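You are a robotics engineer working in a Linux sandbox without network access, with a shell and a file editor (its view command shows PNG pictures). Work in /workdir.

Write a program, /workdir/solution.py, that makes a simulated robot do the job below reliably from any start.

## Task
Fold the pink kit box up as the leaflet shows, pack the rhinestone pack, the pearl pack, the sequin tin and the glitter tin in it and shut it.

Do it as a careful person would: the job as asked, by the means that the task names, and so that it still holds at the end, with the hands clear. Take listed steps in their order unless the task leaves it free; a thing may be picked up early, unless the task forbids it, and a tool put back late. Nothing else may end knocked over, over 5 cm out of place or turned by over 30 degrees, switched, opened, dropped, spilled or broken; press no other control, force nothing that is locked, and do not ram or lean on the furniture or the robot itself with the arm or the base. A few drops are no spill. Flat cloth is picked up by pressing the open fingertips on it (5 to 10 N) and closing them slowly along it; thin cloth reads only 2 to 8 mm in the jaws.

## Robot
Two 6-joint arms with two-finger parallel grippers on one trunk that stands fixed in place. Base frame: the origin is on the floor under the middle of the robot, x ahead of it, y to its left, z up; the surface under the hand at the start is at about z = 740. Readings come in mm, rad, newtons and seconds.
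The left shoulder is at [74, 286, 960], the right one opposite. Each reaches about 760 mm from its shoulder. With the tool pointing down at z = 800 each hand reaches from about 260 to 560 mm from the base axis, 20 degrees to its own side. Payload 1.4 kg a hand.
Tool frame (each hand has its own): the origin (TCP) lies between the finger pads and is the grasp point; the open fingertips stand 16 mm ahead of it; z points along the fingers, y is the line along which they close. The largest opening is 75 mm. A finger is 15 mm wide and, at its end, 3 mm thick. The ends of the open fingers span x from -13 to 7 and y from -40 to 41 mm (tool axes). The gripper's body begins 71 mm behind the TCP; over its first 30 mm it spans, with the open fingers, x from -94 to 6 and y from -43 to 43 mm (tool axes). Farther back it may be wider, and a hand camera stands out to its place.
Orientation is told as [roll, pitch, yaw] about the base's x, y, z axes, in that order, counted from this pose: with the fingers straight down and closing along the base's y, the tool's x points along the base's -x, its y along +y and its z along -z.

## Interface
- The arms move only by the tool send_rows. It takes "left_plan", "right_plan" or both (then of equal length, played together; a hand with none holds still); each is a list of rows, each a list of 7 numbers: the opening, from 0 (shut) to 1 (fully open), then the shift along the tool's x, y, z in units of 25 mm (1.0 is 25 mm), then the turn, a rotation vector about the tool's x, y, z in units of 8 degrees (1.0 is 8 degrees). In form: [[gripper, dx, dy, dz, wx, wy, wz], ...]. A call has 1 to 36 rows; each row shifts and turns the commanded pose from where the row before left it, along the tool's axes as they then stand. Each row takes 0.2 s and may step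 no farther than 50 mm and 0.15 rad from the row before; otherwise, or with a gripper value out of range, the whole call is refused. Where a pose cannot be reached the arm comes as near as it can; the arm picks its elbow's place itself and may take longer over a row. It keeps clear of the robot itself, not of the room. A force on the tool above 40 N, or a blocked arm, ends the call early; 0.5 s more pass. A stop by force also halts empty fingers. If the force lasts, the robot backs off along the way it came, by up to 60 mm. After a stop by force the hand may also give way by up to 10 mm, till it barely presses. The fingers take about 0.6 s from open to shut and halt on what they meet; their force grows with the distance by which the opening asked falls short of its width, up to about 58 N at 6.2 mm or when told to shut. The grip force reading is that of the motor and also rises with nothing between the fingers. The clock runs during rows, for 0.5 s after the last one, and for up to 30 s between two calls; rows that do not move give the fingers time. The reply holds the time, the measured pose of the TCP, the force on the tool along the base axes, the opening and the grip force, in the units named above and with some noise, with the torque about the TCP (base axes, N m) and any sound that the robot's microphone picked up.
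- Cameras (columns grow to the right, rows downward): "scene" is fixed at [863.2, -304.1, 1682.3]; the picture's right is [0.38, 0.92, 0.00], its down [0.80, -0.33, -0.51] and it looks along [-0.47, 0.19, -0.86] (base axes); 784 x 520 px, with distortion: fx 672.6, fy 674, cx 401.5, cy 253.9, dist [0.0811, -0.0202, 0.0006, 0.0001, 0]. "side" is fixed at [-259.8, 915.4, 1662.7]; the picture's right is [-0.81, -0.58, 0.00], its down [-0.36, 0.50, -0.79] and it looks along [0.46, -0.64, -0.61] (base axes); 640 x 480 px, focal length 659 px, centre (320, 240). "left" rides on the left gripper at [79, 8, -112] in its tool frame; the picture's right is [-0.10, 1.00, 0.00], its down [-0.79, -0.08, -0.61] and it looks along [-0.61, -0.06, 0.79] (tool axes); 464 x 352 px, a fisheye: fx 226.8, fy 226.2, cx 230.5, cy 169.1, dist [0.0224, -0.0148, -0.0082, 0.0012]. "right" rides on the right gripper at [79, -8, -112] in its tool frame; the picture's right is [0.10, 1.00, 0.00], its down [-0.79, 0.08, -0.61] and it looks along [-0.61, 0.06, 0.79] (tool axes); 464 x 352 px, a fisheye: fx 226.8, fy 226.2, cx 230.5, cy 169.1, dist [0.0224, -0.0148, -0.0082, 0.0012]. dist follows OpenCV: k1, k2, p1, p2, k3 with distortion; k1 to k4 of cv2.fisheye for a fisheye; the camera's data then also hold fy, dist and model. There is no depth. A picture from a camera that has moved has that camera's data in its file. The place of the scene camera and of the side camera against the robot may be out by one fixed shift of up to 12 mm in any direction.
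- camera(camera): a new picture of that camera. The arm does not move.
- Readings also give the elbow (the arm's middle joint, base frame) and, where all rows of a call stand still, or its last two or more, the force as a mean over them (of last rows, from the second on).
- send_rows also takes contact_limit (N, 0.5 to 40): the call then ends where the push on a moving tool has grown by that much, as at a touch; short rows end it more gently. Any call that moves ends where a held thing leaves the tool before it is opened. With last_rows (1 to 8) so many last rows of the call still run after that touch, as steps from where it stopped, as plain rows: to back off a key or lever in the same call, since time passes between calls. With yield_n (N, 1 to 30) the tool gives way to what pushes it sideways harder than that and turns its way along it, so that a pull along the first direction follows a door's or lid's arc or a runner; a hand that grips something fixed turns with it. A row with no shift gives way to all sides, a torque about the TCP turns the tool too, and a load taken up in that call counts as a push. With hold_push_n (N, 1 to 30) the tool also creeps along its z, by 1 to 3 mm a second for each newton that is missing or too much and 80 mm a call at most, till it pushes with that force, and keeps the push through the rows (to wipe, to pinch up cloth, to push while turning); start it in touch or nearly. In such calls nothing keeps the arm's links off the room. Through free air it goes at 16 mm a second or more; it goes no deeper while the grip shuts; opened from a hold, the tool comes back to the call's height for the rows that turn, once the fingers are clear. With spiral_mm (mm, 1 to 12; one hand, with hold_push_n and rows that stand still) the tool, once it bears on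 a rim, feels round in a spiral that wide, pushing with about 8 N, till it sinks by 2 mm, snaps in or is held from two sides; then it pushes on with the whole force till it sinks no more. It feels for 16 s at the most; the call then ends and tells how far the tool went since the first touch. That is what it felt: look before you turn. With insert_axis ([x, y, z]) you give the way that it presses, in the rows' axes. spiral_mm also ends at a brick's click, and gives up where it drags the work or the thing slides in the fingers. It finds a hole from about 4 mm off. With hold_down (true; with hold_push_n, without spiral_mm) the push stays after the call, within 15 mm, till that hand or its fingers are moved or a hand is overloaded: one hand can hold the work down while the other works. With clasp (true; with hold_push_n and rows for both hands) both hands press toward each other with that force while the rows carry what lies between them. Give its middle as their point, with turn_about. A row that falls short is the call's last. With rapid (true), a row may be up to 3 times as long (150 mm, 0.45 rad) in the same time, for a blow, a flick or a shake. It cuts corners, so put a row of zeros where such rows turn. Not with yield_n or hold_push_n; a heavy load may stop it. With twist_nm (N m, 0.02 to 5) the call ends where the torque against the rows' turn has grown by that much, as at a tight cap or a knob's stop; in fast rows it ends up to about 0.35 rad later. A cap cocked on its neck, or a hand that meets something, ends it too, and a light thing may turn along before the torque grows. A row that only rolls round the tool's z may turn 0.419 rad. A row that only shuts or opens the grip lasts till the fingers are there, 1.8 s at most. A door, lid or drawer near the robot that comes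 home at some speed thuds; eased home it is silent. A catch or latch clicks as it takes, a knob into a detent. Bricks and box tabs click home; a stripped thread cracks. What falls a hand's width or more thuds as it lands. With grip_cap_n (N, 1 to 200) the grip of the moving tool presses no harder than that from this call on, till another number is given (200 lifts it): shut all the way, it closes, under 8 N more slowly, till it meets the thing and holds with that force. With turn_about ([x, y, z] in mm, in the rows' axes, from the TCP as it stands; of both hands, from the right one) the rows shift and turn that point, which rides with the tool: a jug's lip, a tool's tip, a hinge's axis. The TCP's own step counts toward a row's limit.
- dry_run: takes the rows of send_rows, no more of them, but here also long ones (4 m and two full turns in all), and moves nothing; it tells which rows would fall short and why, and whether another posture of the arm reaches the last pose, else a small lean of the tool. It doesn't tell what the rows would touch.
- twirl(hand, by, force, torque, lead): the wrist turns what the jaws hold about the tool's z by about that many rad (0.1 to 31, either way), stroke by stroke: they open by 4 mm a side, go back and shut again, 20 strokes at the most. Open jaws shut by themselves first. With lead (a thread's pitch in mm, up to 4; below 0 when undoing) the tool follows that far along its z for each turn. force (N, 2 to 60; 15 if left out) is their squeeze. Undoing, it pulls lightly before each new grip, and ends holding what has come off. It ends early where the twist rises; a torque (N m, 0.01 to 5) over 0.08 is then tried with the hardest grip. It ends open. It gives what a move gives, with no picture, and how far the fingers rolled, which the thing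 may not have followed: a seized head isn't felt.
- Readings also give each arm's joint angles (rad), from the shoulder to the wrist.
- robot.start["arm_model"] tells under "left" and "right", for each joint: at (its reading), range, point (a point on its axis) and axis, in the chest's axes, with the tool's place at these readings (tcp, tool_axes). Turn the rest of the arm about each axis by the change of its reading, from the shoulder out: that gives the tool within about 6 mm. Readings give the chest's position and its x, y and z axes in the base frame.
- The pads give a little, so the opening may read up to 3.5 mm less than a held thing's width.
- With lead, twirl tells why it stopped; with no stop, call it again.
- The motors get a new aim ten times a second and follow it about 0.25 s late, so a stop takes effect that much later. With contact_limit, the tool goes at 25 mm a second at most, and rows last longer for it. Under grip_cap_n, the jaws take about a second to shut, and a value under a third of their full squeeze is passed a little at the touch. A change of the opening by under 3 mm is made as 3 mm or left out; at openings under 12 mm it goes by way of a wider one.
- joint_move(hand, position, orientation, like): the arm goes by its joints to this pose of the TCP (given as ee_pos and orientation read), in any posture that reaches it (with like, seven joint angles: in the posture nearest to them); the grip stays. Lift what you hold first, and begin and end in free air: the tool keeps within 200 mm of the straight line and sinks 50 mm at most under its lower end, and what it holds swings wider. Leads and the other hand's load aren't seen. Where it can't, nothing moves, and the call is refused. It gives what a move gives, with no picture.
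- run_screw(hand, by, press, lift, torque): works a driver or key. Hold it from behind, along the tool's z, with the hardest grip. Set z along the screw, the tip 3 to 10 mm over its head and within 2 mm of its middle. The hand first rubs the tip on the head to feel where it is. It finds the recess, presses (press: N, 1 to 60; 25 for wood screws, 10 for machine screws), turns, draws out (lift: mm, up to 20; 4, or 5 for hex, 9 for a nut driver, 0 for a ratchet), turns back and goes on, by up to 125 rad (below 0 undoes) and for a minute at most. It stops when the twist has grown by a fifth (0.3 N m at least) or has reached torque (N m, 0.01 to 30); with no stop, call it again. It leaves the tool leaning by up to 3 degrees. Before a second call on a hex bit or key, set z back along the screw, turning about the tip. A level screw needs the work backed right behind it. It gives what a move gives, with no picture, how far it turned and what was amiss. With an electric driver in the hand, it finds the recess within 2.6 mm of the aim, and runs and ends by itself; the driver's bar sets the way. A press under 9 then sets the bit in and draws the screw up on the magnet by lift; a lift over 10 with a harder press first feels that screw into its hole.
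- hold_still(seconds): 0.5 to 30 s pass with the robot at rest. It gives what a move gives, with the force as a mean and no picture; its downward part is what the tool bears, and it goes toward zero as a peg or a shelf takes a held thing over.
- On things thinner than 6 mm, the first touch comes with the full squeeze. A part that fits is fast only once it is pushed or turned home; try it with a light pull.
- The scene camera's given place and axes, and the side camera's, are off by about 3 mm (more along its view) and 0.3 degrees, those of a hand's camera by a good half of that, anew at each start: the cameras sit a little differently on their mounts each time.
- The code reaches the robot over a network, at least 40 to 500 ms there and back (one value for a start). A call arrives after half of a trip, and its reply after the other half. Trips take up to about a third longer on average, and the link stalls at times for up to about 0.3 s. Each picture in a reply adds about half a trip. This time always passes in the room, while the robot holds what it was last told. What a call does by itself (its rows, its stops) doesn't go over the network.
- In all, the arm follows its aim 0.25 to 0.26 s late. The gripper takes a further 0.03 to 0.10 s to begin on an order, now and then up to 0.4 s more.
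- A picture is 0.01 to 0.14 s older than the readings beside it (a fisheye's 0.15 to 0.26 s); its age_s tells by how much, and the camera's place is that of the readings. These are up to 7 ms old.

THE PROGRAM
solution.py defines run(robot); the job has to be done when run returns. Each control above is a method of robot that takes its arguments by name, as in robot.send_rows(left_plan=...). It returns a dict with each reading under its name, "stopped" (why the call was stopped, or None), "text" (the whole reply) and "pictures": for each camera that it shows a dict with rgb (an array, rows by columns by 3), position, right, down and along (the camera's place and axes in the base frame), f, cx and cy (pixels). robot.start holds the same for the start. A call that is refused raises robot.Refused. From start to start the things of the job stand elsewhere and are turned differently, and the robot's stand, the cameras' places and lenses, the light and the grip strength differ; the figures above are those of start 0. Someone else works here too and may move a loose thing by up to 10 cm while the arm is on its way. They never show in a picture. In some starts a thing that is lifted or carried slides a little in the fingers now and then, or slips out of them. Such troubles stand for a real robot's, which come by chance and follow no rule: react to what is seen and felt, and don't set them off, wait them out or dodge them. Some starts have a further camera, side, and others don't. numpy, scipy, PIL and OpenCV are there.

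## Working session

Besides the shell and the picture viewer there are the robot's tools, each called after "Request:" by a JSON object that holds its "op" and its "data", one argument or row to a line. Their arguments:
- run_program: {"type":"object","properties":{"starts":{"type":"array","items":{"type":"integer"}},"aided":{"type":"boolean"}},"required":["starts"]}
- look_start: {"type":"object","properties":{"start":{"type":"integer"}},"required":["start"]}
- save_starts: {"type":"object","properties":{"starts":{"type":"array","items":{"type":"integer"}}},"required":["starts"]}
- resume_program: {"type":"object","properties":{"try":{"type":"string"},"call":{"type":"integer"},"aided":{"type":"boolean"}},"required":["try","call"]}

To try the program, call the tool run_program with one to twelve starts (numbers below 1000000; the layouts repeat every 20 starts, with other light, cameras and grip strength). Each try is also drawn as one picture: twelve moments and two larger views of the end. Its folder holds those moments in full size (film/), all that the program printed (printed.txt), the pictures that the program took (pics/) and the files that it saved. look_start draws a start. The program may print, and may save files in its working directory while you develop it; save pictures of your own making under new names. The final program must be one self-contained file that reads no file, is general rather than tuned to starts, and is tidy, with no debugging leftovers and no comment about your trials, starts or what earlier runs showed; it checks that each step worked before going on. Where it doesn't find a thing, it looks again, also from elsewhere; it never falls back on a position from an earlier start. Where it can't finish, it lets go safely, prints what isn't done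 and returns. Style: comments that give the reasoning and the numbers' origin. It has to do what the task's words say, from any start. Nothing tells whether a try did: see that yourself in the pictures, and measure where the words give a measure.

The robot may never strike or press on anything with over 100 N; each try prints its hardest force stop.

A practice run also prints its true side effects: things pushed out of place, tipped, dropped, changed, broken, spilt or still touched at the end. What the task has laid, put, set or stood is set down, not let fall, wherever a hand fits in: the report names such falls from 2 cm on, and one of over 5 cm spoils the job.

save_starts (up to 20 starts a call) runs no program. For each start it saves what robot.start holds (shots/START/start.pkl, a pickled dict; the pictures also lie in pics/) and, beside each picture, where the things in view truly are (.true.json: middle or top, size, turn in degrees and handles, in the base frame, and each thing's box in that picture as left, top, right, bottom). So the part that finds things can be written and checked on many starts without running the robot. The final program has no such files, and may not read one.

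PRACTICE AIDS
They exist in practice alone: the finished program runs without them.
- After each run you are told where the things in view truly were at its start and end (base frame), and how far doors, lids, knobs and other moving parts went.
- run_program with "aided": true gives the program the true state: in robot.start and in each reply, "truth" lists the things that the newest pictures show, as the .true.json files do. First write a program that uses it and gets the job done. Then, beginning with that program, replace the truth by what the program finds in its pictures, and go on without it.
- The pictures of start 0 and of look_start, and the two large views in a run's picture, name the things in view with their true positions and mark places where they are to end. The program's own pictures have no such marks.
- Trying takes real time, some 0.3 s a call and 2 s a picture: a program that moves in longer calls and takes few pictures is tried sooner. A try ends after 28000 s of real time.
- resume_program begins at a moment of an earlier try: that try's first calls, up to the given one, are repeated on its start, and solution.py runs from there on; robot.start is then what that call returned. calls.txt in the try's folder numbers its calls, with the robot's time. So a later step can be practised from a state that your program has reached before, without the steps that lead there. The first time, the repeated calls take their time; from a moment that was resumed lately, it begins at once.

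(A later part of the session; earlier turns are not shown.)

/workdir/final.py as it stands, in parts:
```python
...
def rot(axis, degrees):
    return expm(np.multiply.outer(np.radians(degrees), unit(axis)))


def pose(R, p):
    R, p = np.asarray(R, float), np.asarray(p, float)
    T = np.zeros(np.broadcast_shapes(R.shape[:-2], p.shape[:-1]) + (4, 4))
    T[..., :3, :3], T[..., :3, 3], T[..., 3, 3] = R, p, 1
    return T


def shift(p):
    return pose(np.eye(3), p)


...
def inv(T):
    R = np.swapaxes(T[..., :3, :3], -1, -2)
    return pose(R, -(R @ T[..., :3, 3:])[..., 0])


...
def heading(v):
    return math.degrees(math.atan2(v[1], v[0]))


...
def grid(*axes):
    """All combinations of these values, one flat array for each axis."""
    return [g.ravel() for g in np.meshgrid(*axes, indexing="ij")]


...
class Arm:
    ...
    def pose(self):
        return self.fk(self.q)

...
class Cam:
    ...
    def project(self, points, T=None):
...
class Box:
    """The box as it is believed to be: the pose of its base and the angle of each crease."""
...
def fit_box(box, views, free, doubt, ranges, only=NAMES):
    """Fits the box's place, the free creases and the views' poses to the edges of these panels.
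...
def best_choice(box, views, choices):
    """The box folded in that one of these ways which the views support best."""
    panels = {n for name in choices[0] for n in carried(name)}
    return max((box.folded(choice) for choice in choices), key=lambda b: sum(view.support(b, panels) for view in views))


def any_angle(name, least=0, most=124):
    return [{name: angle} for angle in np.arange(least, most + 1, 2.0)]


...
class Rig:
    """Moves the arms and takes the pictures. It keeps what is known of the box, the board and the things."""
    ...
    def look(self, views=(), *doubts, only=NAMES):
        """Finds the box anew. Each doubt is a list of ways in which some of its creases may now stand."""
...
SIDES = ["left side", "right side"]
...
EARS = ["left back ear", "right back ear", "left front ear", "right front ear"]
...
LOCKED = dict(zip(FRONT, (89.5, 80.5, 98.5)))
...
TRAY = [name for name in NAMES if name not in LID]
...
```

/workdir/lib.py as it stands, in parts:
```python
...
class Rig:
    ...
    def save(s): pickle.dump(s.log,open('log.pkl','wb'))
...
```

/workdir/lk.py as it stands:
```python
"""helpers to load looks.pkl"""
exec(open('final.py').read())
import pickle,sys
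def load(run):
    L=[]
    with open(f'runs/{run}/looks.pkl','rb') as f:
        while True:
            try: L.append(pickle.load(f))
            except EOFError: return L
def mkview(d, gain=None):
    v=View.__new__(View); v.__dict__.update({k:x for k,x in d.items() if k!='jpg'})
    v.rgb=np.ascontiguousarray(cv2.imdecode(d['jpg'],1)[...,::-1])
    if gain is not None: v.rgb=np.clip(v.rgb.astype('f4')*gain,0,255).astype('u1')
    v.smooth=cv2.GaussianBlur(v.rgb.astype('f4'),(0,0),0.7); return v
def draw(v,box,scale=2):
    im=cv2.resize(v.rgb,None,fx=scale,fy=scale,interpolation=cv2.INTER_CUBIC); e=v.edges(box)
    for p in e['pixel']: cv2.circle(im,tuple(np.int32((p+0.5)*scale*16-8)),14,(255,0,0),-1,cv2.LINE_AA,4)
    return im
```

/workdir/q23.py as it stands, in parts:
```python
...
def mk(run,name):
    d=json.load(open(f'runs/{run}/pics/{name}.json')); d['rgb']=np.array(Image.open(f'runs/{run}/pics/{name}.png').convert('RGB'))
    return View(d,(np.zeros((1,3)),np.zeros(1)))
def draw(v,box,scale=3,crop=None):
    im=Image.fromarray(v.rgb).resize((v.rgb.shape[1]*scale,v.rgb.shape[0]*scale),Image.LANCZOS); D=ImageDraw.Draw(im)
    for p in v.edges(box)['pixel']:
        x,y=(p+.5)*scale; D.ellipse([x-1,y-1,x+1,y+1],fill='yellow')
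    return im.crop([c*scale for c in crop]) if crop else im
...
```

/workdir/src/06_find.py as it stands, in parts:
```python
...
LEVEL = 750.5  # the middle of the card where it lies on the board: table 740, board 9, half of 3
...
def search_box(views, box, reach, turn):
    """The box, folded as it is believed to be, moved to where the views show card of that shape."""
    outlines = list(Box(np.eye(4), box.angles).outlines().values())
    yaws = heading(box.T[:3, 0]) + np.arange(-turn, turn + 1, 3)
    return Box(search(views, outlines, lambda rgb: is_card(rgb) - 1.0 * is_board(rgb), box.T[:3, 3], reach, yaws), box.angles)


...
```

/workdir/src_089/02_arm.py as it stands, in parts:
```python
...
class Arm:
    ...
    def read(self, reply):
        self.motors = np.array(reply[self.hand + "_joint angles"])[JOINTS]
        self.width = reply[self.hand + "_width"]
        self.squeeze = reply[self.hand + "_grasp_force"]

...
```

```bash
cd /workdir && grep -n -A22 "MARK shutting" runs/071_start70/log.txt | cut -c1-220; python - <<'E'
import re
t=open('/workdir/runs/071_start70/log.txt').read()
print(re.findall(r'\[(\d+) \d+s\] L\d+ tuck',t))
E
cat src/02_arm.py
```

```text
136:[986 2125s] MARK shutting the lid true: fw90 wt82 iw97 lf67 ls89 lfe90 lbe93 llw90 rs89 rfe90 rbe94 rlw88
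137-[989 2131s] L85 shut (389,67,-0) e(1,1,-0) bw=0/0 lid=1/-0 lf=67/67
138-[989 2131s]  plan shut: l 10 1 -20
139-[999 2157s] L86 bring_l (391,61,-0) e(0,-0,1)
140-[1002 2175s] LAG [ 2.  2. -3.] [-20. -36. -47.] bring_lid_over<shut<run 
141-[1008 2181s] L87 tuck (395,48,-0) e(-0,3,-0) lid=50/50 lf=67/67
142-[1020 2215s] L88 tuck (395,58,0) e(-0,4,0) bw=88/84 lid=62/67 lf=66/31
143-[1025 2219s] L89 tuck (395,57,0) e(-0,3,0) lid=66/68 lf=35/31
144-[1037 2254s] L90 tuck (396,64,0) e(1,4,0) bw=88/85 lid=66/70 lf=66/29
145-[1042 2258s] L91 tuck (396,63,0) e(1,3,0) lid=70/73 lf=36/29
146-[1054 2292s] L92 tuck (395,63,1) e(0,3,-0) bw=90/88 lid=88/95 lf=90/-1
147-[1059 2303s] L93 shut (395,63,1) e(0,2,-0) bw=89/88 lid=90/95 lf=90/-1
148-[1064 2312s] L94 shut (395,63,0) e(-0,3,-1) bw=89/88 lid=92/95 lf=90/85
149-[1072 2351s] L95 shut (395,63,1) e(0,2,-0) bw=89/88 lid=90/95 lf=90/85
150-[1077 2361s] L96 shut (395,63,1) e(0,3,-0) bw=90/88 lid=90/95 lf=90/85
151-[1077 2361s] ALL DONE
152-[1080 2371s] MARK end true: fw90 wt81 iw98 bw88 lid95 lf85 ls90 lfe90 lbe90 llw89 rs90 rfe90 rbe90 rlw88
['1008', '1020', '1025', '1037', '1042', '1054']
# ---------------------------------------------------------------- the arms

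JOINTS = [0, 1, 3, 4, 5, 6]  # the third of the seven readings is a dummy
AXES = (2, 1, 1, 1, 0, 2)  # yaw, three pitches, swing, roll
STIFFNESS = np.array([80, 80, 80, 10, 10, 10])  # N m per rad of the joints' servos
LAG = np.array([4, 15, 11, 10, 8, 7]) / 1000  # rad by which friction holds each joint back
TIP = np.array([-2.5, 0, 16])  # the middle of the fingertips' ends, in tool axes

# The readings come from the motors, so the true hand lies elsewhere. What explains that, with the
# spread expected of each part: joint zeros, joint scales, sag (rad per m of lever), backlash,
# the place of the arm's foot and that of the tool.
ERROR_SPREAD = np.r_[[0.03, 0.03, 0.03, 0.07, 0.05, 0.05], [0.008] * 6, [0.01, 0.02, 0.02, 0.08, 0.08, 0.08],
                     [0.0015] * 6, [25.0] * 3, [0.012] * 3, [1.5] * 3, [0.006] * 3]
ERROR_MEAN = np.r_[[0, 0.01, 0.01, 0.04, 0, 0], [0] * 12, [-0.0027, -0.001, -0.001, -0.0015, -0.0005, -0.0005],
                   [20, 0, 0], [0] * 9]

# Balls that cover an arm: link (upper arm, forearm, two wrist links), place on the link, radius.
ARM_BALLS = np.array([
    [1, 130, 0, 0, 35], [1, 200, 0, 0, 35], [1, 264, 0, 0, 45], [2, 40, 0, 40, 40], [2, 90, 0, 38, 32],
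    [2, 140, 0, 22, 35], [2, 195, 0, 12, 32], [2, 255, 0, -2, 49], [3, 39, 0, -26, 28], [3, 70, 0, -79, 34],
    [3, 19, 0, -79, 31], [4, 0, 0, 0, 33], [4, 0, 0, -32, 32]], float)
# Balls that cover the hand, in tool axes: place, radius, and how the ball moves with the jaws.
HAND_BALLS = np.array(
    [[-42, 0, -108, 32, 0], [84, 0, -116, 14, 0], [55, 0, -122, 8, 0], [25, 0, -128, 8, 0]]
    + [[x, s * y, z, r, s * jaw] for s in (1, -1) for x, y, z, r, jaw in [
        (-78, 27, -86, 17, 0), (-44, 27, -86, 17, 0), (-10, 27, -86, 17, 0),
        (-6, 14, -58, 14, 1), (-32, 13, -58, 14, 1), (-58, 11, -60, 13, 1), (-84, 9, -62, 11, 1),
        (-4, 9, -34, 10, 1), (-22, 8, -32, 10, 1), (-40, 7, -40, 9, 1),
        (0, 5, -14, 6, 1), (-12, 5, -14, 6, 1), (-24, 5, -17, 6, 1), (1, 3, 0, 4, 1), (-13, 3, -1, 4, 1)]], float)


class Arm:
    """One arm: its kinematics, its errors as far as they are known, and what it was last told."""

    def __init__(self, start, hand):
        self.hand, self.side = hand, 1 if hand == "left" else -1
        self.take_model(start["arm_model"][hand], pose(square(np.array(start["chest axes"]).T), start["chest position"]))
        self.set_errors(np.zeros(len(ERROR_MEAN)))
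        self.grip = 75.0
        self.touch = TIP  # where on the tool it pushes
        self.way = np.zeros(6)  # the way each joint last turned
        self.shots = []
        self.read(start)
        self.rebase()
        self.mount = inv(self.command) @ Cam(start["pictures"][hand]).T

    def take_model(self, model, chest):
        """Brings the given joints into the form: yaw, three pitches in one plane, swing, roll."""
        points = app(chest, np.array(model["point"])[JOINTS])
        axes = unit(np.array(model["axis"])[JOINTS] @ chest[:3, :3].T)
        tool = chest @ pose(square(np.array(model["tool_axes"]).T), model["tcp"])
        self.q0, self.limits = np.array(model["at"])[JOINTS], np.array(model["range"])[JOINTS]
        out = np.cross(axes[1], Z)
        out *= np.sign(out @ (points[3] - points[0]))
        self.foot = points[0] * [1, 1, 0]
        plane = pose(spin(2, math.atan2(out[1], out[0])), self.foot)
        p, a, tool = app(inv(plane), points), axes @ plane[:3, :3], inv(plane) @ tool
        forward = a[4] * np.sign(a[4] @ (p[4] - p[3]))
        wrist = p[4] + forward * (forward @ (p[5] - p[4]))  # where the last two axes cross
        pitch = [math.atan2(-v[2], v[0]) for v in (p[2] - p[1], p[3] - p[2], forward)]
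        hand = spin(1, -pitch[2]) @ tool[:3, :3] @ DOWN
        self.t0 = np.array([math.atan2(out[1], out[0]), pitch[0], pitch[1] - pitch[0], pitch[2] - pitch[1],
                            math.atan2(-hand[1, 2], hand[2, 2]), math.atan2(-hand[0, 1], hand[0, 0])])
        self.sign = np.sign([a[0, 2], a[1, 1], a[2, 1], a[3, 1], a[4] @ forward, -a[5] @ tool[:3, 2]])
        self.steps = np.array([self.foot, p[1] * [1, 0, 1], X * np.linalg.norm(p[2] - p[1]), X * np.linalg.norm(p[3] - p[2]),
                               spin(1, -pitch[2]) @ (wrist - p[3]) * [1, 0, 1], np.zeros(3)])
        self.tool = np.eye(4)
        self.tool = inv(self.links(self.q0)[5]) @ plane @ tool

    def set_errors(self, e):
        self.errors = e
        self.backlash = e[18:24]
        self.foot_error = shift(self.foot + 900 * Z) @ twist(e[24:30]) @ shift(-self.foot - 900 * Z)
        self.tool_error = twist(e[30:36])

    def read(self, reply):
        self.motors = np.array(reply[self.hand + "_joint angles"])[JOINTS]
        self.width = reply[self.hand + "_width"]
        self.squeeze = reply[self.hand + "_grasp_force"]

    def rebase(self):
        """After a stop the robot takes the measured pose as its command."""
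        self.sent = self.q, np.zeros(3), self.width if self.grip else 0.0
        self.command = self.nominal(self.motors)
        self.cancel()

    def cancel(self):
        """Forgets the rows that were queued but not sent."""
        self.queue = []
        self.q_goal, self.push, self.grip = self.sent

    @property
    def q(self):
        return self.motors + self.backlash * self.way

    @property
    def pose(self):
        return self.fk(self.q)

    @property
    def goal(self):
        return self.fk(self.q_goal)

    def links(self, q):
        t = self.t0 + self.sign * (np.asarray(q) - self.q0)
        frames, T = [], np.eye(4)
        for i, axis in enumerate(AXES):
            T = T @ pose(spin(axis, t[..., i]), self.steps[i])
            frames.append(T)
        return frames

    def nominal(self, q):
        """The tool's pose as the robot reckons it."""
        return self.links(q)[5] @ self.tool

    def levers(self, q):
        """Lever (m) of the hand's weight about each joint."""
        frames = self.links(q)
        weight = app(frames[5] @ self.tool, [-35, 0, -110])
        return self.sign * np.stack([(np.cross(weight - T[..., :3, 3], -Z) * T[..., :3, axis]).sum(-1)
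                                     for T, axis in zip(frames, AXES)], -1) / 1000

    def bend(self, q):
        e = self.errors
        return e[:6] + e[6:12] * (q - self.q0) + e[12:18] * self.levers(q)

    def true_links(self, q):
        return [self.foot_error @ T for T in self.links(q + self.bend(q))]

    def fk(self, q):
        """The tool's true pose."""
        return self.true_links(q)[5] @ self.tool @ self.tool_error

    def ik(self, G):
        """Joint angles for true pose(s), and how far (rad) they stay from the joints' ends."""
        F = inv(self.foot_error) @ G @ inv(self.tool @ self.tool_error)
        w = F[..., :3, 3] - self.foot
        yaw = np.arctan2(w[..., 1], w[..., 0])
        R = spin(2, -yaw) @ F[..., :3, :3]
        pitch = np.arctan2(R[..., 0, 2], R[..., 2, 2])
        swing = np.arcsin(np.clip(-R[..., 1, 2], -1, 1))
        roll = np.arctan2(R[..., 1, 0], R[..., 1, 1])
        offset = spin(1, pitch) @ self.steps[4] + self.steps[1]
        out, down = np.hypot(w[..., 0], w[..., 1]) - offset[..., 0], offset[..., 2] - w[..., 2]
        l1, l2 = self.steps[2, 0], self.steps[3, 0]
        stretch = (out ** 2 + down ** 2 - l1 ** 2 - l2 ** 2) / (2 * l1 * l2)
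        elbow = np.arccos(np.clip(stretch, -1, 1))
        shoulder = np.arctan2(down, out) - np.arctan2(l2 * np.sin(elbow), l1 + l2 * np.cos(elbow))
        t = np.stack([yaw, shoulder, elbow, pitch - shoulder - elbow, swing, roll], -1)
        true = self.q0 + self.sign * (t - self.t0)
        q = true - self.bend(true - self.bend(true))
        spare = np.minimum(q - self.limits[:, 0], self.limits[:, 1] - q).min(-1)
        # A straight elbow counts as an end, and so does a wrist that is truly bent back by 79 degrees: it may jam there.
        return q, np.min([spare, 3 * (0.97 - stretch), 2.6 * (1.38 - true[..., 3])], 0)

    def balls(self, q, width, nominal=False):
        """Middles and radii of the balls that cover arm and hand."""
        frames = self.links(q) if nominal else self.true_links(q)
        arm = [app(frames[int(b[0])], b[1:4])[..., None, :] for b in ARM_BALLS]
        hand = HAND_BALLS[:, :3] + np.outer(HAND_BALLS[:, 4] * width / 2, Y)
        return np.concatenate(arm + [app(frames[5] @ self.tool, hand)], -2), np.r_[ARM_BALLS[:, 4], HAND_BALLS[:, 3]]

    def line(self, A, B, step):
        """Joint angles, one set a row, along the straight line between two poses."""
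        distance, angle = gap(A, B)
        n = max(1, math.ceil(distance / step - 0.05), math.ceil(angle / min(0.1, step / 100)))
        q, spare = self.ik(between(A, B, np.arange(1, n + 1) / n))
        if spare.min() < min(0.035, self.ik(A)[1] - 0.01):
            raise Failed(f"the {self.hand} arm does not reach {B[:3, 3].round()}")
        return list(q)

    def swing(self, q0, q1, step=40):
        """Joint angles, one set a row, straight in the joints."""
        distance, angle = gap(self.fk(q0), self.fk(q1))
        n = max(1, math.ceil(1.2 * distance / step), math.ceil(angle / 0.09), math.ceil(np.abs(q1 - q0).max() / 0.1))
        return list(np.linspace(q0, q1, n + 1)[1:])

    def add(self, path, push=None, grip=None):
        """Queues these joint angles. The push (N) and the opening (mm) change evenly on the way."""
        start = np.r_[self.push, self.grip]
        self.push = self.push if push is None else np.asarray(push, float)
        self.grip = self.grip if grip is None else grip
        for q, rest in zip(path, np.linspace(start, np.r_[self.push, self.grip], len(path) + 1)[1:]):
            self.queue.append((q, rest[:3], rest[3]))
        self.q_goal = self.queue[-1][0]
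        return self

    def to(self, G=None, step=30, push=None, grip=None, rows=1):
        """Queues a straight move, in rows that change the push by 3 N at most."""
        A = self.goal
        G = A if G is None else G
        rows = max(rows, 0 if push is None else math.ceil(np.linalg.norm(push - self.push) / 3))
        path = self.line(A, G, step)
        if len(path) < rows:
            path = list(self.ik(between(A, G, np.arange(1, rows + 1) / rows))[0])
        return self.add(path, push, grip)

    def toward(self, G, step, **more):
        """Queues a move that draws back. Where the straight one is out of reach, the hand may turn and fall short."""
        def misfit(q):
            T = self.fk(q)
            turn, spare = rotvec(T[:3, :3].T @ G[:3, :3]), self.ik(T)[1]
            return np.r_[app(T, TIP) - app(G, TIP), 80 * turn, 300 * short(spare, 0.2)]

        try:
            return self.to(G, step, **more)
        except Failed:
            return self.add(self.swing(self.q_goal, least_squares(misfit, self.q_goal, max_nfev=40).x, step), **more)

    def give(self, q, push):
        """How far the soft joints are bent by pushing with this force at the fingertip."""
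        frames = self.true_links(q)
        tip = app(frames[5] @ self.tool, self.touch)
        torques = [(np.cross(tip - T[..., :3, 3], push) * T[..., :3, axis]).sum(-1) for T, axis in zip(frames, AXES)]
        return self.sign * np.stack(torques, -1) / 1000 / STIFFNESS

    def lead(self, q, push):
        """How far the commanded pose has to run ahead of the hand to make this push."""
        return np.linalg.norm((self.nominal(q + self.give(q, push)) - self.nominal(q))[..., :3, 3], axis=-1)

    def lag(self):
        """By how much the fingertips have stayed behind their goal."""
        return app(self.pose, TIP) - app(self.goal, TIP)

    def rows(self, count):
        """The next rows of the queue. Each joint is told more by what friction, backlash and the push take."""
        rows, steps, self.queue = [], self.queue[:count], self.queue[count:]
        for q, push, grip in steps + steps[-1:] * (count - len(steps)):
            self.way = np.clip(self.way + (q - self.sent[0]) / 0.002, -1, 1)
            self.sent = q, push, grip
            T = self.nominal(np.clip(q + (LAG - self.backlash) * self.way + self.give(q, push),
                                     self.limits[:, 0] + 0.02, self.limits[:, 1] - 0.02))
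            distance, angle = gap(self.command, T)
            T = between(self.command, T, min(1, 49 / max(distance, 1e-6), 0.147 / max(angle, 1e-6)))
            step, self.command = inv(self.command) @ T, T
            rows.append([float(v) for v in np.r_[np.clip(grip / 75, 0, 1), step[:3, 3] / 25,
                                                 np.degrees(rotvec(step[:3, :3])) / 8]])
        return rows

    def calibrate(self):
        """Fits the errors to the shots: tool poses seen by the hand camera, each with its weight matrix."""
        motors, ways, seen, weights = (np.array(x) for x in zip(*self.shots))
        unseen, at_start = inv(seen), self.nominal(self.q0)[:3, 3]

        def misfit(x):
            self.set_errors(ERROR_MEAN + x * ERROR_SPREAD)
            T = self.fk(np.vstack([motors + self.backlash * ways, self.q0]))
            D = unseen @ T[:-1]
            e = weights @ np.concatenate([D[:, :3, 3], rotvec(D[:, :3, :3])], 1)[..., None]
            # In the start posture the fingertips are only some millimetres from their reading.
            return np.r_[e.ravel(), (T[-1, :3, 3] - at_start) / 7, x]

        fit = least_squares(misfit, (self.errors - ERROR_MEAN) / ERROR_SPREAD, loss="soft_l1", f_scale=2.5)
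        left_over = np.linalg.norm(misfit(fit.x)[:6 * len(seen)].reshape(-1, 6), axis=1)
        if len(seen) > 4 and left_over.max() > 15:  # that picture was misread
            del self.shots[left_over.argmax()]
            self.calibrate()
```

```bash
cd /workdir && cat > q24.py <<'E'
from q23 import *
run='089_start103'
vs=[mk(run,'004_scene' if 0 else f) for f in []]
import glob
fs=sorted(glob.glob(f'runs/{run}/pics/*_scene.png'),key=lambda f:int(f.split('/')[-1].split('_')[0]))
k=int(fs[1].split('/')[-1].split('_')[0]); print(k)
vs=[mk(run,f'{k:03d}_scene'),mk(run,f'{k+1:03d}_side')]
box,s=fit_box(search_box(vs,Box(shift([400,100,LEVEL])),300,90),vs,[],30,(12,6,3,2)); print(box.T[:2,3],s)
eyes=[v.T for v in vs]
base=LOCKED|dict.fromkeys(SIDES+EARS,89.5)|{'lid flap':60,'left lid wing':88,'right lid wing':88}
W=Image.new('RGB',(1800,1400))
for i,k in enumerate((1089,1098,1110,1115)):
    vs=[mk(run,f'{k}_right'),mk(run,f'{k+1}_scene'),mk(run,f'{k+2}_side')]
    vs[0].doubt=(15,.06)
    for v,T in zip(vs[1:],eyes): v.T=v.given=T; v.doubt=(.4,.0006)
    box=Box(pose(rot(Z,-1),[399,52,LEVEL]),base|({'back wall':90,'lid':56} if i else {}))
    box,s=fit_box(box,vs[1:],[],10,(14,8,4,2),TRAY)
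    if i:
        for c in (any_angle('lid',40,80),any_angle('lid flap',10,90)): box=best_choice(box,vs[1:],c)
        box,s=fit_box(box,vs[1:],['lid','lid flap','back wall'],4,(5,3,2))
    print(k,round(s,2),box.T[:2,3].round(),round(heading(box.T[:3,0]),1),[(n,round(float(box.angles[n]),1)) for n in ('back wall','lid','lid flap')])
    if i==1:
        for j,v in enumerate(vs[1:]):
            c=v.project(box.T[:3,3]+40*Z)[0].astype(int)
            W.paste(draw(v,box,5,(c[0]-90,c[1]-70,c[0]+90,c[1]+70)),(j*900,0))
W.crop((0,0,1800,700)).save('v/a.png')
E
python q24.py
```

```text
6
[337.86186519 206.02277894] 0.7450704225352113
1089 0.64 [400.  51.] -0.3 [('back wall', 0.0), ('lid', 0.0), ('lid flap', 60.0)]
1098 0.63 [399.  49.] -0.8 [('back wall', 90.9), ('lid', 55.5), ('lid flap', 60.9)]
1110 0.64 [400.  57.] -0.1 [('back wall', 89.9), ('lid', 61.5), ('lid flap', 34.2)]
1115 0.57 [399.  58.] -0.6 [('back wall', 90.3), ('lid', 68.9), ('lid flap', 16.7)]
```

View /workdir/v/a.png

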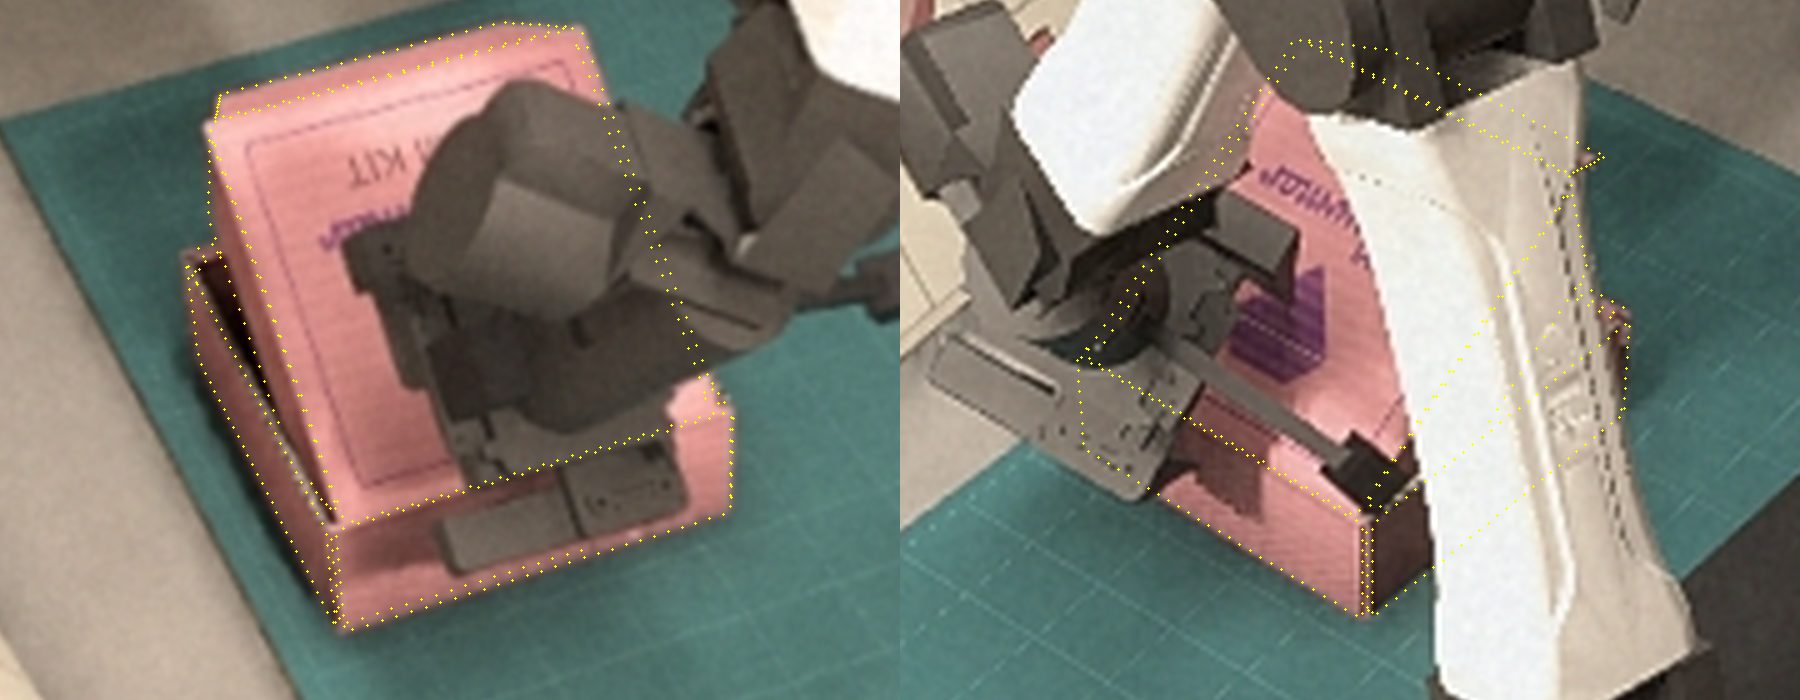

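```bash
cd /workdir && for d in runs/0{62,65,66,71,79,82}_start*; do echo -n "$(basename $d) "; awk '/MARK the inner wall/{f=1; sub(/.*true:/,""); printf "%s |", $0; next} /MARK/{if(f){sub(/.*true:/,""); print " =>" $2; f=0}} f&&/plan __init__/{printf " R:%s%s",$5,$9} f&&/plan straighten/{printf " S"} f&&/STOP/{printf " !"} f&&/click/{printf " c"}' $d/log.txt; done 2>&1 | cut -c1-200; grep -B3 -A14 "MARK the inner wall" runs/082_start85/log.txt | cut -c1-200; ls runs/089_start101/pics | grep png | awk -F_ '$1>600 && $1<705' | tr '\n' ' '
```

```text
062_start44  fw49 wt7 iw3 ls85 lfe95 lbe93 rs76 rfe98 rbe91 | R:rright c =>wt81
062_start45  fw50 wt8 iw2 ls83 lfe93 lbe96 rs81 rfe98 rbe91 | R:rright ! c =>wt79
062_start48  fw50 wt9 iw3 ls83 lfe92 lbe92 rs81 rfe93 rbe92 | R:rright ! c =>wt81
062_start52  fw50 wt10 iw4 ls84 lfe90 lbe96 rs81 rfe96 rbe93 | R:rright ! R:rleft c =>wt83
065_start43  fw50 wt8 iw3 ls82 lfe94 lbe98 rs80 rfe91 rbe93 | R:rright ! R:rleft c =>wt82
065_start51  fw50 wt8 iw3 ls84 lfe94 lbe96 rs79 rfe93 rbe93 | R:rright c =>wt84
065_start54  fw50 wt10 iw4 ls84 lfe92 lbe95 rs79 rfe94 rbe95 | R:rright ! c =>wt80
065_start67  fw51 wt10 iw3 ls83 lfe91 lbe94 rs80 rfe92 rbe99 | R:rright c =>wt85
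066_start46  fw51 wt10 iw2 ls83 lfe93 lbe94 rs73 rfe91 rbe91 | R:rright ! ! c =>wt80
066_start71  fw51 wt9 iw3 ls84 lfe93 lbe94 rs79 rfe92 rbe97 | R:rright ! R:rleft ! =>wt12
066_start72  fw50 wt10 iw3 ls83 lfe94 lbe93 rs81 rfe92 rbe94 | R:rright c =>wt79
066_start73  fw40 wt8 iw6 ls84 lfe93 lbe97 rs78 rfe94 rbe87 | R:rright c =>wt80
071_start60  fw50 wt9 ls84 lfe88 lbe94 rs80 rfe90 rbe93 | R:rright ! c =>wt79
071_start62  fw50 wt10 iw4 ls82 lfe94 lbe93 rs80 rfe93 rbe87 | R:rright ! ! ! ! ! ! ! R:rleft c =>wt81
071_start69  fw50 wt10 iw4 ls83 lfe94 lbe93 rs77 rfe93 rbe89 | R:rright c =>wt82
071_start70  fw49 wt10 iw4 ls84 lfe92 lbe94 rs71 rfe87 rbe95 | R:rright ! c =>wt83
071_start75  fw50 wt10 iw4 ls84 lfe94 lbe92 rs73 rfe87 rbe96 | R:rright ! ! ! ! c =>wt80
071_start76  fw50 wt9 iw3 ls81 lfe93 lbe97 rs74 rfe98 rbe92 | S R:rright ! c =>wt78
071_start77  fw50 wt10 iw4 ls84 lfe96 lbe96 rs79 rfe94 rbe94 | R:rright ! ! ! ! c =>wt80
071_start91  fw50 wt7 iw4 ls80 lfe92 lbe93 rs86 rfe96 rbe96 | R:rleft ! ! ! ! ! c ! =>wt81
079_start78  fw50 wt10 iw3 ls84 lfe94 lbe96 rs80 rfe92 rbe94 | R:rright ! ! c =>wt80
079_start79  fw50 wt8 iw3 ls83 lfe93 lbe94 rs75 rfe94 rbe88 | R:rright ! c =>wt82
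079_start81  fw50 wt10 ls82 lfe92 lbe98 rs74 rfe94 rbe90 | R:rright ! ! c =>wt80
079_start82  fw51 wt10 iw3 ls82 lfe95 lbe96 rs80 rfe93 rbe92 | R:rright ! c =>wt81
079_start83  fw50 wt9 iw3 ls84 lfe92 lbe98 rs75 rfe90 rbe95 | R:rright c =>wt83
079_start84 079_start98  fw50 wt10 iw3 ls83 lfe92 lbe94 rs78 rfe92 rbe92 | R:rright ! c =>wt84
079_start99 082_start84  fw50 wt9 iw3 ls85 lfe95 lbe98 rs80 rfe94 rbe91 | R:rright ! c =>wt80
082_start85  fw51 wt9 iw4 ls83 lfe92 lbe90 rs77 rfe93 rbe89 | R:rright ! c =>wt82
082_start86  fw51 wt10 iw4 ls84 lfe95 lbe90 rs74 rfe98 rbe90 | R:rright ! c =>wt84
082_start87  fw50 wt10 iw4 ls84 lfe93 lbe96 rs78 rfe95 rbe95 | R:rright ! c =>wt80
082_start88  fw50 ls82 lfe93 lbe93 rs80 rfe95 rbe94 | R:rright ! c =>wt80
082_start89  fw50 wt8 iw2 ls84 lfe94 lbe97 rs82 rfe88 rbe91 | R:rright ! c =>wt82
082_start90  fw50 wt9 ls84 lfe97 lbe94 rs77 rfe92 rbe93 | R:rright ! c =>wt83
082_start99  fw50 wt9 iw3 ls85 lfe94 lbe94 rs78 rfe92 rbe92 | R:rright ! c =>wt80
[462 1031s] MARK the front wall true: ls75 lfe92 lbe90 rs77 rfe93 rbe89
[462 1031s]  plan raise_front: r 0 -1 0 left side
[480 1089s] L49 look_at (399,74,1) e(-1,-1,-0) fw=51/51 wt=9/9 iw=3/4 ls=84/83 rs=76/77
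[480 1089s] MARK the inner wall true: fw51 wt9 iw4 ls83 lfe92 lbe90 rs77 rfe93 rbe89
[483 1100s] L50 bring (399,74,1) e(-0,-1,-0)
[483 1100s] drag to (384,61,0)
[492 1117s] L51 drag (385,59,-0) e(0,-0,-0)
[492 1117s]  plan __init__: r 15 -1 0 right side
[503 1148s] STOP stopped in row 4 (right hand): the held thing left the tool; the commanded pose is now the measured one @ move<over<lock_front<run
[512 1162s] heard click, click @ 
[521 1181s] L52 look_at (385,58,-0) e(-0,-1,-0) fw=90/90 wt=34/82 iw=69/97 ls=89/89 rs=86/89
[521 1181s] MARK the lid flap true: fw90 wt82 iw97 ls89 lfe90 lbe90 rs89 rfe90 rbe89
[529 1195s] L53 inspect (385,58,0) e(-1,-1,0) lf=-0/0
[539 1224s]  pinch lf l y0 f1 r0 t17: -0>27 g 0,3,8,13,12,11,9,7,6
[547 1230s] L54 inspect (384,58,-0) e(-1,0,-0) lf=8/9
[558 1254s] STOP stopped in row 5 (left hand): the held thing left the tool; the commanded pose is now the measured one @ lift<fold<fold_<raise_flap
[561 1260s]  pinch lf l y0 f1 r0 t36: 8>59 g 0,1,13,11,9,5,7,3,6,6,0,0,0
[569 1266s] L55 inspect (384,58,-0) e(-0,-0,-0) lf=22/24
602_left.png 603_scene.png 604_side.png 614_scene.png 615_side.png 623_left.png 624_scene.png 625_side.png 699_left.png 700_scene.png 701_side.png 
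```

```bash
cd /workdir; cat src/10_flaps.py; for d in runs/0{71,79,82}_start*; do echo -n "$(basename $d) "; grep "MARK the ears" $d/log.txt | sed -e 's/.*true://' | tr '\n' ' '; awk '/MARK the ears/{exit} / ls=/{l=$0} / rs=/{r=$0} END{match(l,/ls=[^ ]*/); printf "%s ", substr(l,RSTART,RLENGTH); match(r,/rs=[^ ]*/); printf "%s ", substr(r,RSTART,RLENGTH)}' $d/log.txt;  grep -B1 "MARK the inner wall" $d/log.txt | head -1 | grep -o "ls=.*"; done
```

```text
# ---------------------------------------------------------------- the sides, the lid's wings and its flap

# A crease springs back to about 0.6 of the angle at which it was held for some seconds.
# Each flap: its length, where along the crease it can be pinched, the angle it is to keep, the first and the last
# angle that it is bent to.
# A side that leans out lifts its front ear into the inner wall's way, and the wings must pass inside the sides.
Flap = collections.namedtuple("Flap", "length places rest peaks")
FLAPS = {"left side": Flap(53, [0, -28, 28, -55, 55], 83, (156, 162)),  # any farther, the walls would bend its ears back
         "right side": Flap(53, [0, -28, 28, -55, 55], 83, (156, 162)),
         "left lid wing": Flap(45.5, [-10, 5, -25], 87, (152, 172)),
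         "right lid wing": Flap(45.5, [10, -5, 25], 87, (152, 172)),
         "lid flap": Flap(46.3, [0, -15, 15], 63, (114, 122))}
PIN = 22  # N on the inner fingertip: less lets the blank creep, and the robot stops at 40
STEEP = 34  # from this angle on, a flap's edge slides up a pad that closes on it (friction 0.6)
LEAD = 103  # mm that the command may run ahead of the hand before the robot takes the arm for blocked


def profile(length, angle):
    """A flap seen along its crease: points up its outer face, and last the inner corner of its edge."""
    along, across = polar(1, angle), polar(1.5, angle + 90)
    return np.vstack([np.outer(np.linspace(0, length, 50), along) - across, length * along + across])


def pin_depth(length, angle):
    """How far inside the crease the inner fingertip stands: close for lifting, far in to leave room for bending over."""
    return min(14 if angle < 20 else 20 if angle < STEEP else 58, 68 - profile(length, angle)[:, 0].max())


def plan_pinch(rig, box, name, gently=False):
    flap, F, angle = FLAPS[name], box.crease(name), box.angles[name]
    depth = pin_depth(flap.length, angle)
    tops = [17] if gently or angle < 3.5 else [36, 30, 24] if angle < STEEP else [32, 26, 20]  # how far the hand tilts
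    y, flip, roll, top = grid(flap.places, [1, -1], [0, -12, 12, -24, 24], tops)
    steps = [(-2, 75, -depth, 1.5), (top, 55 if angle < 20 else 15, -depth, 4), (top, 75, -depth, 4), (0, 75, -min(depth, 25), 80)]
    G = np.stack([jaws_at(F, y, flip, roll, tilt, width, x, z) for tilt, width, x, z in steps], 1)
    # The board has to back the inner fingertip, and the outer one too while that gropes for a low edge.
    backed = inside(rig.board, app(F, np.column_stack([0 * y + (flap.length if angle < 8 else -depth), y, 0 * y])))
    k, ways = np.flatnonzero(backed > 14), []
    for arm in rig.arms if len(k) else []:
        arm.touch = TIP
        q = arm.ik(G[k])[0][:, :3]
        pressing = q + arm.give(q, -18 * Z)
        spare = np.minimum(pressing - arm.limits[:, 0], arm.limits[:, 1] - pressing).min((1, 2))
        turn = np.abs(q[:, 0, 5] - arm.q_goal[5]) if gap(arm.goal, F)[0] < 200 else 0
        slips = np.array([rig.slips[name, arm.hand, *choice] for choice in zip(flip[k], roll[k])])
        # A low edge slips off a fingertip that leans far along it, since only a corner of the pad gets down to it.
        cost = 0.2 * abs(roll[k]) + 25 * (angle < 7.5) * (abs(roll[k]) > 12) + 2 * slips
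        cost += 0.02 * abs(y[k] - flap.places[0]) + 0.7 * (max(tops) - top[k]) + 300 * short(spare, 0.06) + turn
        cost += 1.5 * short(LEAD, arm.lead(q[:, 1], -(PIN if angle < 25 else 18) * Z))
        cost += 0.2 * short(70, arm.lead(q[:, 0], -PIN * Z))
        ways += rig.ways(arm, G[k], cost, 75, [box], [y[k], flip[k], roll[k], top[k]], but=[name, PANELS[name][0]], push=PIN)[:1]
    return best(ways, f"pinch the {name}")


def plan_flap(rig, box, name):
    """The hardest of the pinches that this flap still needs."""
    angles = [box.angles[name]] + [angle for angle in (10, 30, 70) if angle > box.angles[name] + 5]
    return max((plan_pinch(rig, box.folded({name: angle}), name) for angle in angles), key=lambda way: way.score)


class Pinch:
    """One hand folds a flap: its inner fingertip pins the card down, and the hand tilts and closes about that tip.

    The card is too light to stay down while a crease bends, so the same hand has to hold it."""

    def __init__(self, rig, name, slips=0):
        # A low edge sits on the very end of the pad. If it has slipped off, it is lifted less far and from lower down.
        self.gently = rig.box.angles[name] < 3.5 or rig.box.angles[name] < 12 and slips % 3 > 0
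        way = plan_pinch(rig, rig.box, name, self.gently)
        self.rig, self.name, self.arm = rig, name, way.arm
        self.last_tilt = way.choice[3] - 5 * (self.gently and slips % 3 == 2)
        self.y, self.flip, self.roll, self.top = way.choice
        self.F, self.length, self.angle = rig.box.crease(name), FLAPS[name].length, rig.box.angles[name]
        self.depth = pin_depth(self.length, self.angle)
        edge = profile(self.length, self.angle)
        self.tilt = -2.3 - 0.6 * min(slips, 3) if edge[-2, 1] < 6 else 0  # the outer tip goes down to the board
        self.width = min(72, self.depth + edge[:, 0].max())
        self.inner_tip = app(inv(self.at(0, 75, 0)), app(self.F, [0, self.y, 0]))

    def at(self, tilt, width, depth, up=0):
        return jaws_at(self.F, self.y, self.flip, self.roll, tilt, width, -depth, self.heel(tilt) + up)

    @staticmethod
    def heel(tilt):
        """The pad's tip rises as the finger, 3 mm thick, rolls on to its back."""
        return 1.5 + 3 * max(0, math.sin(math.radians(tilt)))

    def in_jaws(self, angle, tilt):
        """The flap's profile as (across the jaws, up the pads) from the inner fingertip."""
        return (profile(self.length, angle) - [-self.depth, self.heel(tilt)]) @ spin(2, math.radians(tilt))[:2, :2]

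    def press(self, G, step, share, **more):
        """Queues a move with the card pinned. The share is that of the inner finger in bearing the push."""
        arm = self.arm
        arm.touch = self.inner_tip * [1, share * self.width / 75, 1]
        return arm.to(G, step, -Z * PIN * min(1, LEAD / arm.lead(arm.ik(G)[0], -PIN * Z)), **more)

    def hover(self, G):
        distance, angle = gap(self.arm.goal, G)
        if distance < 170 and angle < 0.6 and self.arm.goal[2, 3] > LEVEL + 75:
            with contextlib.suppress(Failed):
                self.arm.to(G, 20, grip=75)
        if not self.arm.queue:
            self.rig.park(self.rig.other(self.arm))
            self.rig.travel(self.arm, G, 75)
        self.rig.play()

    def inspect(self):
        """From straight above, a low flap's angle hardly shows, so a second picture is taken from its inner side."""
        views = []
        self.rig.anchor(self.arm)
        for depths in ((130, 90), (min(self.depth, 25),)):
            depth = next((depth for depth in depths if self.rig.ways(
                self.arm, self.at(0, 75, depth, 75)[None, None], np.zeros(1), 75, [self.rig.box], [])), None)
            if depth is not None:
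                self.hover(self.at(0, 75, depth, 75))
                views.append(self.rig.view(self.arm.hand))
        self.rig.look(views, any_angle(self.name))

    def lift(self):
        """The outer pad grips the flap's edge by friction and carries it up as the hand tilts."""
        arm, start = self.arm, self.angle
        edge = self.in_jaws(self.angle, self.tilt)[-2]
        for _ in range(6):  # the jaws follow no step under 3 mm
            self.width -= 3.05
            self.press(self.at(self.tilt, self.width + 1, self.depth - 1), 3, 0.7, grip=self.width, rows=2).to()
            self.rig.play()
            if arm.squeeze >= 9.5:
                break
        bite, weak = edge[0] - self.width, 0
        for self.tilt in np.linspace(self.tilt, self.last_tilt, math.ceil((self.last_tilt - self.tilt) / 5) + 1)[1:]:
            while self.in_jaws(self.angle, self.tilt)[-2, 1] < max(0, edge[1]) and self.angle < 110:
                self.angle += 0.5
            # The squeeze fades as the flap rises, but closing would knock a low edge off the pad.
            needed = self.in_jaws(self.angle, self.tilt)[-2, 0] - bite
            if not self.gently and (needed < self.width - 2.5 and arm.squeeze < 12 or arm.squeeze < 6.5):
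                self.width = max(8, min(needed, self.width - 3.05))
            G = self.at(self.tilt, self.width + 1, self.depth - 1)
            self.press(G, 30, 1, grip=self.width, rows=2).to(rows=3 if self.tilt > 12 else 1)
            self.rig.play()
            weak = weak + 1 if arm.squeeze < 2 else 0
            if weak == 2 and start < 20 or self.gently and arm.squeeze < 6.3:
                break
        while start >= 20 and self.in_jaws(self.angle, self.tilt)[-2, 0] > self.width + 3:  # the edge has slid up the pad
            self.angle += 1

    def bend_over(self, peak):
        """The outer finger pushes the flap's face over, toward the inner one."""
        start, first_tilt, peak = self.angle, self.tilt, max(self.angle + 1, min(peak, 110 + 1.25 * self.depth))
        for angle in np.linspace(start, peak, math.ceil((peak - start) / 6) + 1)[1:]:
            tilt = np.interp(angle, [start, max(105, start + 25)], [first_tilt, self.top])
            if angle > 110:  # the outer fingertip must stay on the flap
                tilt = min(tilt, heading(self.in_jaws(angle, 0)[31]))
            flap = self.in_jaws(angle, tilt)
            if flap[:, 0].min() < 2:
                break
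            self.angle, self.tilt, self.width = angle, tilt, flap[flap[:, 1] > -0.5, 0].max()
            self.press(self.at(tilt, self.width, self.depth), 20, np.interp(angle, [120, 170], [1, 0]), grip=self.width)
        self.rig.play()

    def fold(self, peak, hold):
        rig, arm, start = self.rig, self.arm, self.angle
        opening = min(75, self.width + 9)
        self.hover(self.at(self.tilt, opening, self.depth, 75))
        arm.to(self.at(self.tilt, opening, self.depth, 60), 15, grip=opening).to(self.at(self.tilt, opening, self.depth, 7), 12)
        arm.to(self.at(self.tilt, opening, self.depth, -5), 3).to(rows=2)  # a push that meets nothing would swing the wrist
        self.press(self.at(self.tilt, opening, self.depth), 3, 0.15 if self.tilt < 0 else 1)
        with contextlib.suppress(Stopped):  # the way out is the same, and the next look tells what was gained
            if start < STEEP:
                self.lift()
            if start >= STEEP or start >= 20 and arm.squeeze < 5.5:
                self.bend_over(peak)
            if start > 12 or arm.squeeze > 2:
                rig.wait(hold)
        rig.box = rig.box.folded({self.name: max(start, min(0.6 * self.angle, 0.65 * (self.angle - 11)))})
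        # The flap springs back against the outer finger, so the card stays pinned until the jaws are open.
        tilt = min(30, max(self.tilt, 25) if self.angle > 140 else self.tilt)
        arm.touch = self.inner_tip
        arm.to(self.at(tilt, self.width, self.depth), 10, -10 * Z).to(self.at(tilt, 75, self.depth), 10, grip=75, rows=2)
        arm.to(self.at(min(tilt, 15), 75, self.depth, 8), 12, 0 * Z).toward(self.at(0, 75, min(self.depth, 25), 75), 15)
        rig.play()


def raise_flap(rig, name):
    """Pinch by pinch, since each one takes the flap some 40 degrees beyond where it then stays."""
    flap, bends, slips, before, pinch = FLAPS[name], 0, 0, -9, None
    for _ in tries(30, f"the {name} does not stay up"):
        with rig.recovering():
            if rig.box.angles[name] < STEEP or score(lambda box: plan_pinch(rig, box, name), rig.box) == np.inf:
                bring(rig, lambda box: plan_flap(rig, box, name), good=16 if rig.box.angles[name] < 3.5 else 30)
            Pinch(rig, name).inspect()
            if rig.box.angles[name] >= flap.rest - 2 * max(0, bends - 2):
                return
            slips, before = slips + 1 if rig.box.angles[name] < before + 2.5 else 0, rig.box.angles[name]
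            if slips:
                rig.slips[name, pinch.arm.hand, pinch.flip, pinch.roll] += 1
            pinch = Pinch(rig, name, slips)
            peak = min(flap.peaks[0] + 5 * max(0, bends - 1), flap.peaks[1])
            bends += pinch.angle > flap.rest - 20
            pinch.fold(peak, 7 + 2 * bends)


def raise_sides(rig):
    """The handier side first: once it is up, the box can be slid by it."""
    for name in sorted(SIDES, key=lambda name: score(lambda box: plan_flap(rig, box, name), rig.box)):
        raise_flap(rig, name)


071_start60  ls82 rs86 ls=82/84 rs=85/86 ls=85/84 rs=79/80
071_start62  ls80 rs86 ls=82/81 rs=84/86 ls=83/82 rs=78/80
071_start69  ls81 rs85 ls=83/82 rs=83/85 ls=84/83 rs=76/77
071_start70  ls82 rs84 ls=82/84 rs=84/84 ls=84/84 rs=70/71
071_start75  ls82 rs86 ls=82/83 rs=84/86 ls=83/84 rs=72/73
071_start76  ls80 rs85 ls=80/81 rs=83/85 ls=80/81 rs=73/74
071_start77  ls82 rs86 ls=82/83 rs=85/86 ls=84/84 rs=79/79
071_start91  ls84 rs83 ls=83/84 rs=83/86 ls=78/80 rs=86/86
079_start78  ls82 rs88 ls=83/84 rs=88/88 ls=85/84 rs=78/80
079_start79  ls81 rs86 ls=81/83 rs=84/86 ls=82/83 rs=74/75
079_start81  ls79 rs86 ls=80/81 rs=84/86 ls=82/82 rs=73/74
079_start82  ls81 rs87 ls=81/82 rs=85/87 ls=82/82 rs=79/80
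079_start83  ls84 rs83 ls=82/84 rs=83/85 ls=85/84 rs=74/75
079_start84  ls84 lbe5 rs88 ls=83/85 rs=87/88 079_start98  ls80 rs85 ls=81/82 rs=85/85 ls=83/83 rs=77/78
079_start99   082_start84  ls83 rs86 ls=83/84 rs=83/86 ls=85/85 rs=79/80
082_start85  ls82 rs84 ls=83/83 rs=84/84 ls=84/83 rs=76/77
082_start86  ls83 rs83 ls=85/83 rs=83/83 ls=82/84 rs=72/74
082_start87  ls83 rs82 ls=83/83 rs=83/85 ls=84/84 rs=79/78
082_start88  ls81 rs86 ls=83/82 rs=85/86 ls=83/82 rs=79/80
082_start89  ls83 rs88 ls=82/84 rs=86/88 ls=84/84 rs=80/82
082_start90  ls83 rs84 ls=83/84 rs=84/84 ls=85/84 rs=75/77
082_start99  ls82 rs85 ls=83/85 rs=83/85 ls=84/85 rs=76/78
```

```bash
cd /workdir && cat > q25.py <<'E'
exec(open('lk.py').read())
import glob,re,time
H=[{"back wall": 89.0, "lid": lid, "lid flap": flap} for lid, flap in zip(*grid(np.arange(44, 77, 2.0), np.arange(14, 81, 6.0)))]
for d in sorted(glob.glob('runs/07[19]_start*')+glob.glob('runs/082_start*')):
    run=d[5:]
    for l in load(run):
        if l['kind']!='look' or len(l['doubts'])!=2 or list(l['doubts'][0][0])!=['lid']: continue
        views=[mkview(x) for x in l['views']]
        for v in views: v.T=v.given
        rig=Rig.__new__(Rig); rig.box=Box(*l['before']); rig.fixed_views=lambda:[]
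        t0=time.process_time(); rig.look(views,H); t0=time.process_time()-t0
        t=l['truth'].get('pink kit box'); T=l['off']@pose(rot(Z,t['yaw']),t['centre'][:2]+[LEVEL])
        tr={n:l['truth'].get('pink kit box '+n,{}).get('now') or 0 for n in H[0]}; a=rig.box.angles; o=l['after'][1]
        print(run,(inv(T)@rig.box.T)[:2,3].round(),'ajar %.1f old %.1f true %.1f'%(180-a['back wall']-a['lid'],90-o['lid'],180-tr['back wall']-tr['lid']),'bw %.0f/%.0f'%(a['back wall'],tr['back wall']),'flap %.0f old %.0f true %.0f'%(a['lid flap'],o['lid flap'],tr['lid flap']),'%.1fs'%t0,flush=True)
E
python q25.py
```

```text
071_start60 [-0.  1.] ajar 33.2 old 35.1 true 33.8 bw 90/90 flap 63 old 76 true 65 6.7s
071_start62 [-1.  2.] ajar 36.3 old 37.1 true 36.3 bw 90/90 flap 68 old 65 true 69 7.3s
071_start69 [-0.  3.] ajar 31.1 old 31.7 true 32.3 bw 89/90 flap 60 old 63 true 64 3.2s
071_start70 [-0.  6.] ajar 38.3 old 39.7 true 39.2 bw 91/91 flap 63 old 67 true 67 4.1s
071_start70 [-0.  5.] ajar 28.2 old 24.2 true 27.5 bw 88/84 flap 34 old 35 true 31 6.6s
071_start70 [0. 5.] ajar 22.4 old 20.5 true 21.8 bw 88/86 flap 32 old 36 true 29 9.8s
071_start75 [1. 3.] ajar 28.7 old 30.4 true 30.4 bw 90/90 flap 57 old 72 true 63 4.6s
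071_start76 [0. 1.] ajar 30.7 old 31.4 true 31.3 bw 89/90 flap 66 old 67 true 66 9.1s
071_start77 [1. 0.] ajar 34.4 old 34.6 true 34.8 bw 89/91 flap 63 old 63 true 65 9.2s
071_start91 [1. 3.] ajar 32.5 old 34.9 true 33.3 bw 91/91 flap 64 old 75 true 65 4.7s
079_start78 [-0.  2.] ajar 30.7 old 31.5 true 31.2 bw 89/91 flap 68 old 70 true 69 9.0s
079_start79 [-1.  3.] ajar 33.1 old 32.7 true 33.1 bw 90/90 flap 73 old 59 true 64 4.5s
079_start81 [-1.  2.] ajar 30.3 old 32.5 true 30.9 bw 91/90 flap 58 old 72 true 64 4.7s
079_start82 [2. 4.] ajar 32.7 old 34.0 true 33.1 bw 91/90 flap 69 old 71 true 70 3.9s
079_start83 [0. 2.] ajar 32.7 old 32.6 true 33.2 bw 90/91 flap 69 old 68 true 69 5.0s
079_start98 [-0.  1.] ajar 34.0 old 33.6 true 34.1 bw 90/90 flap 70 old 68 true 68 9.2s
082_start84 [0. 1.] ajar 32.8 old 34.2 true 32.5 bw 90/90 flap 68 old 69 true 68 3.3s
082_start85 [-1.  1.] ajar 31.6 old 32.6 true 31.6 bw 90/90 flap 62 old 71 true 63 7.9s
082_start86 [-1.  1.] ajar 34.1 old 35.3 true 34.0 bw 90/90 flap 66 old 63 true 64 8.0s
082_start87 [-0.  2.] ajar 32.2 old 32.8 true 31.7 bw 90/91 flap 79 old 76 true 66 8.5s
082_start88 [-0.  4.] ajar 31.6 old 32.9 true 32.1 bw 90/90 flap 60 old 62 true 62 3.3s
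082_start89 [1. 3.] ajar 32.4 old 33.3 true 33.1 bw 91/90 flap 63 old 62 true 64 3.3s
082_start99 [-2.  7.] ajar 45.0 old 46.6 true 60.4 bw 90/91 flap 14 old 41 true 65 9.7s
082_start99 [-2.  2.] ajar 47.3 old 43.2 true 50.8 bw 89/74 flap 24 old 52 true 47 7.0s
082_start99 [-3.  1.] ajar 46.8 old 43.2 true 51.1 bw 89/73 flap 24 old 52 true 45 6.9s
082_start99 [-3.  1.] ajar 47.2 old 45.0 true 51.6 bw 88/73 flap 26 old 55 true 45 7.3s
```

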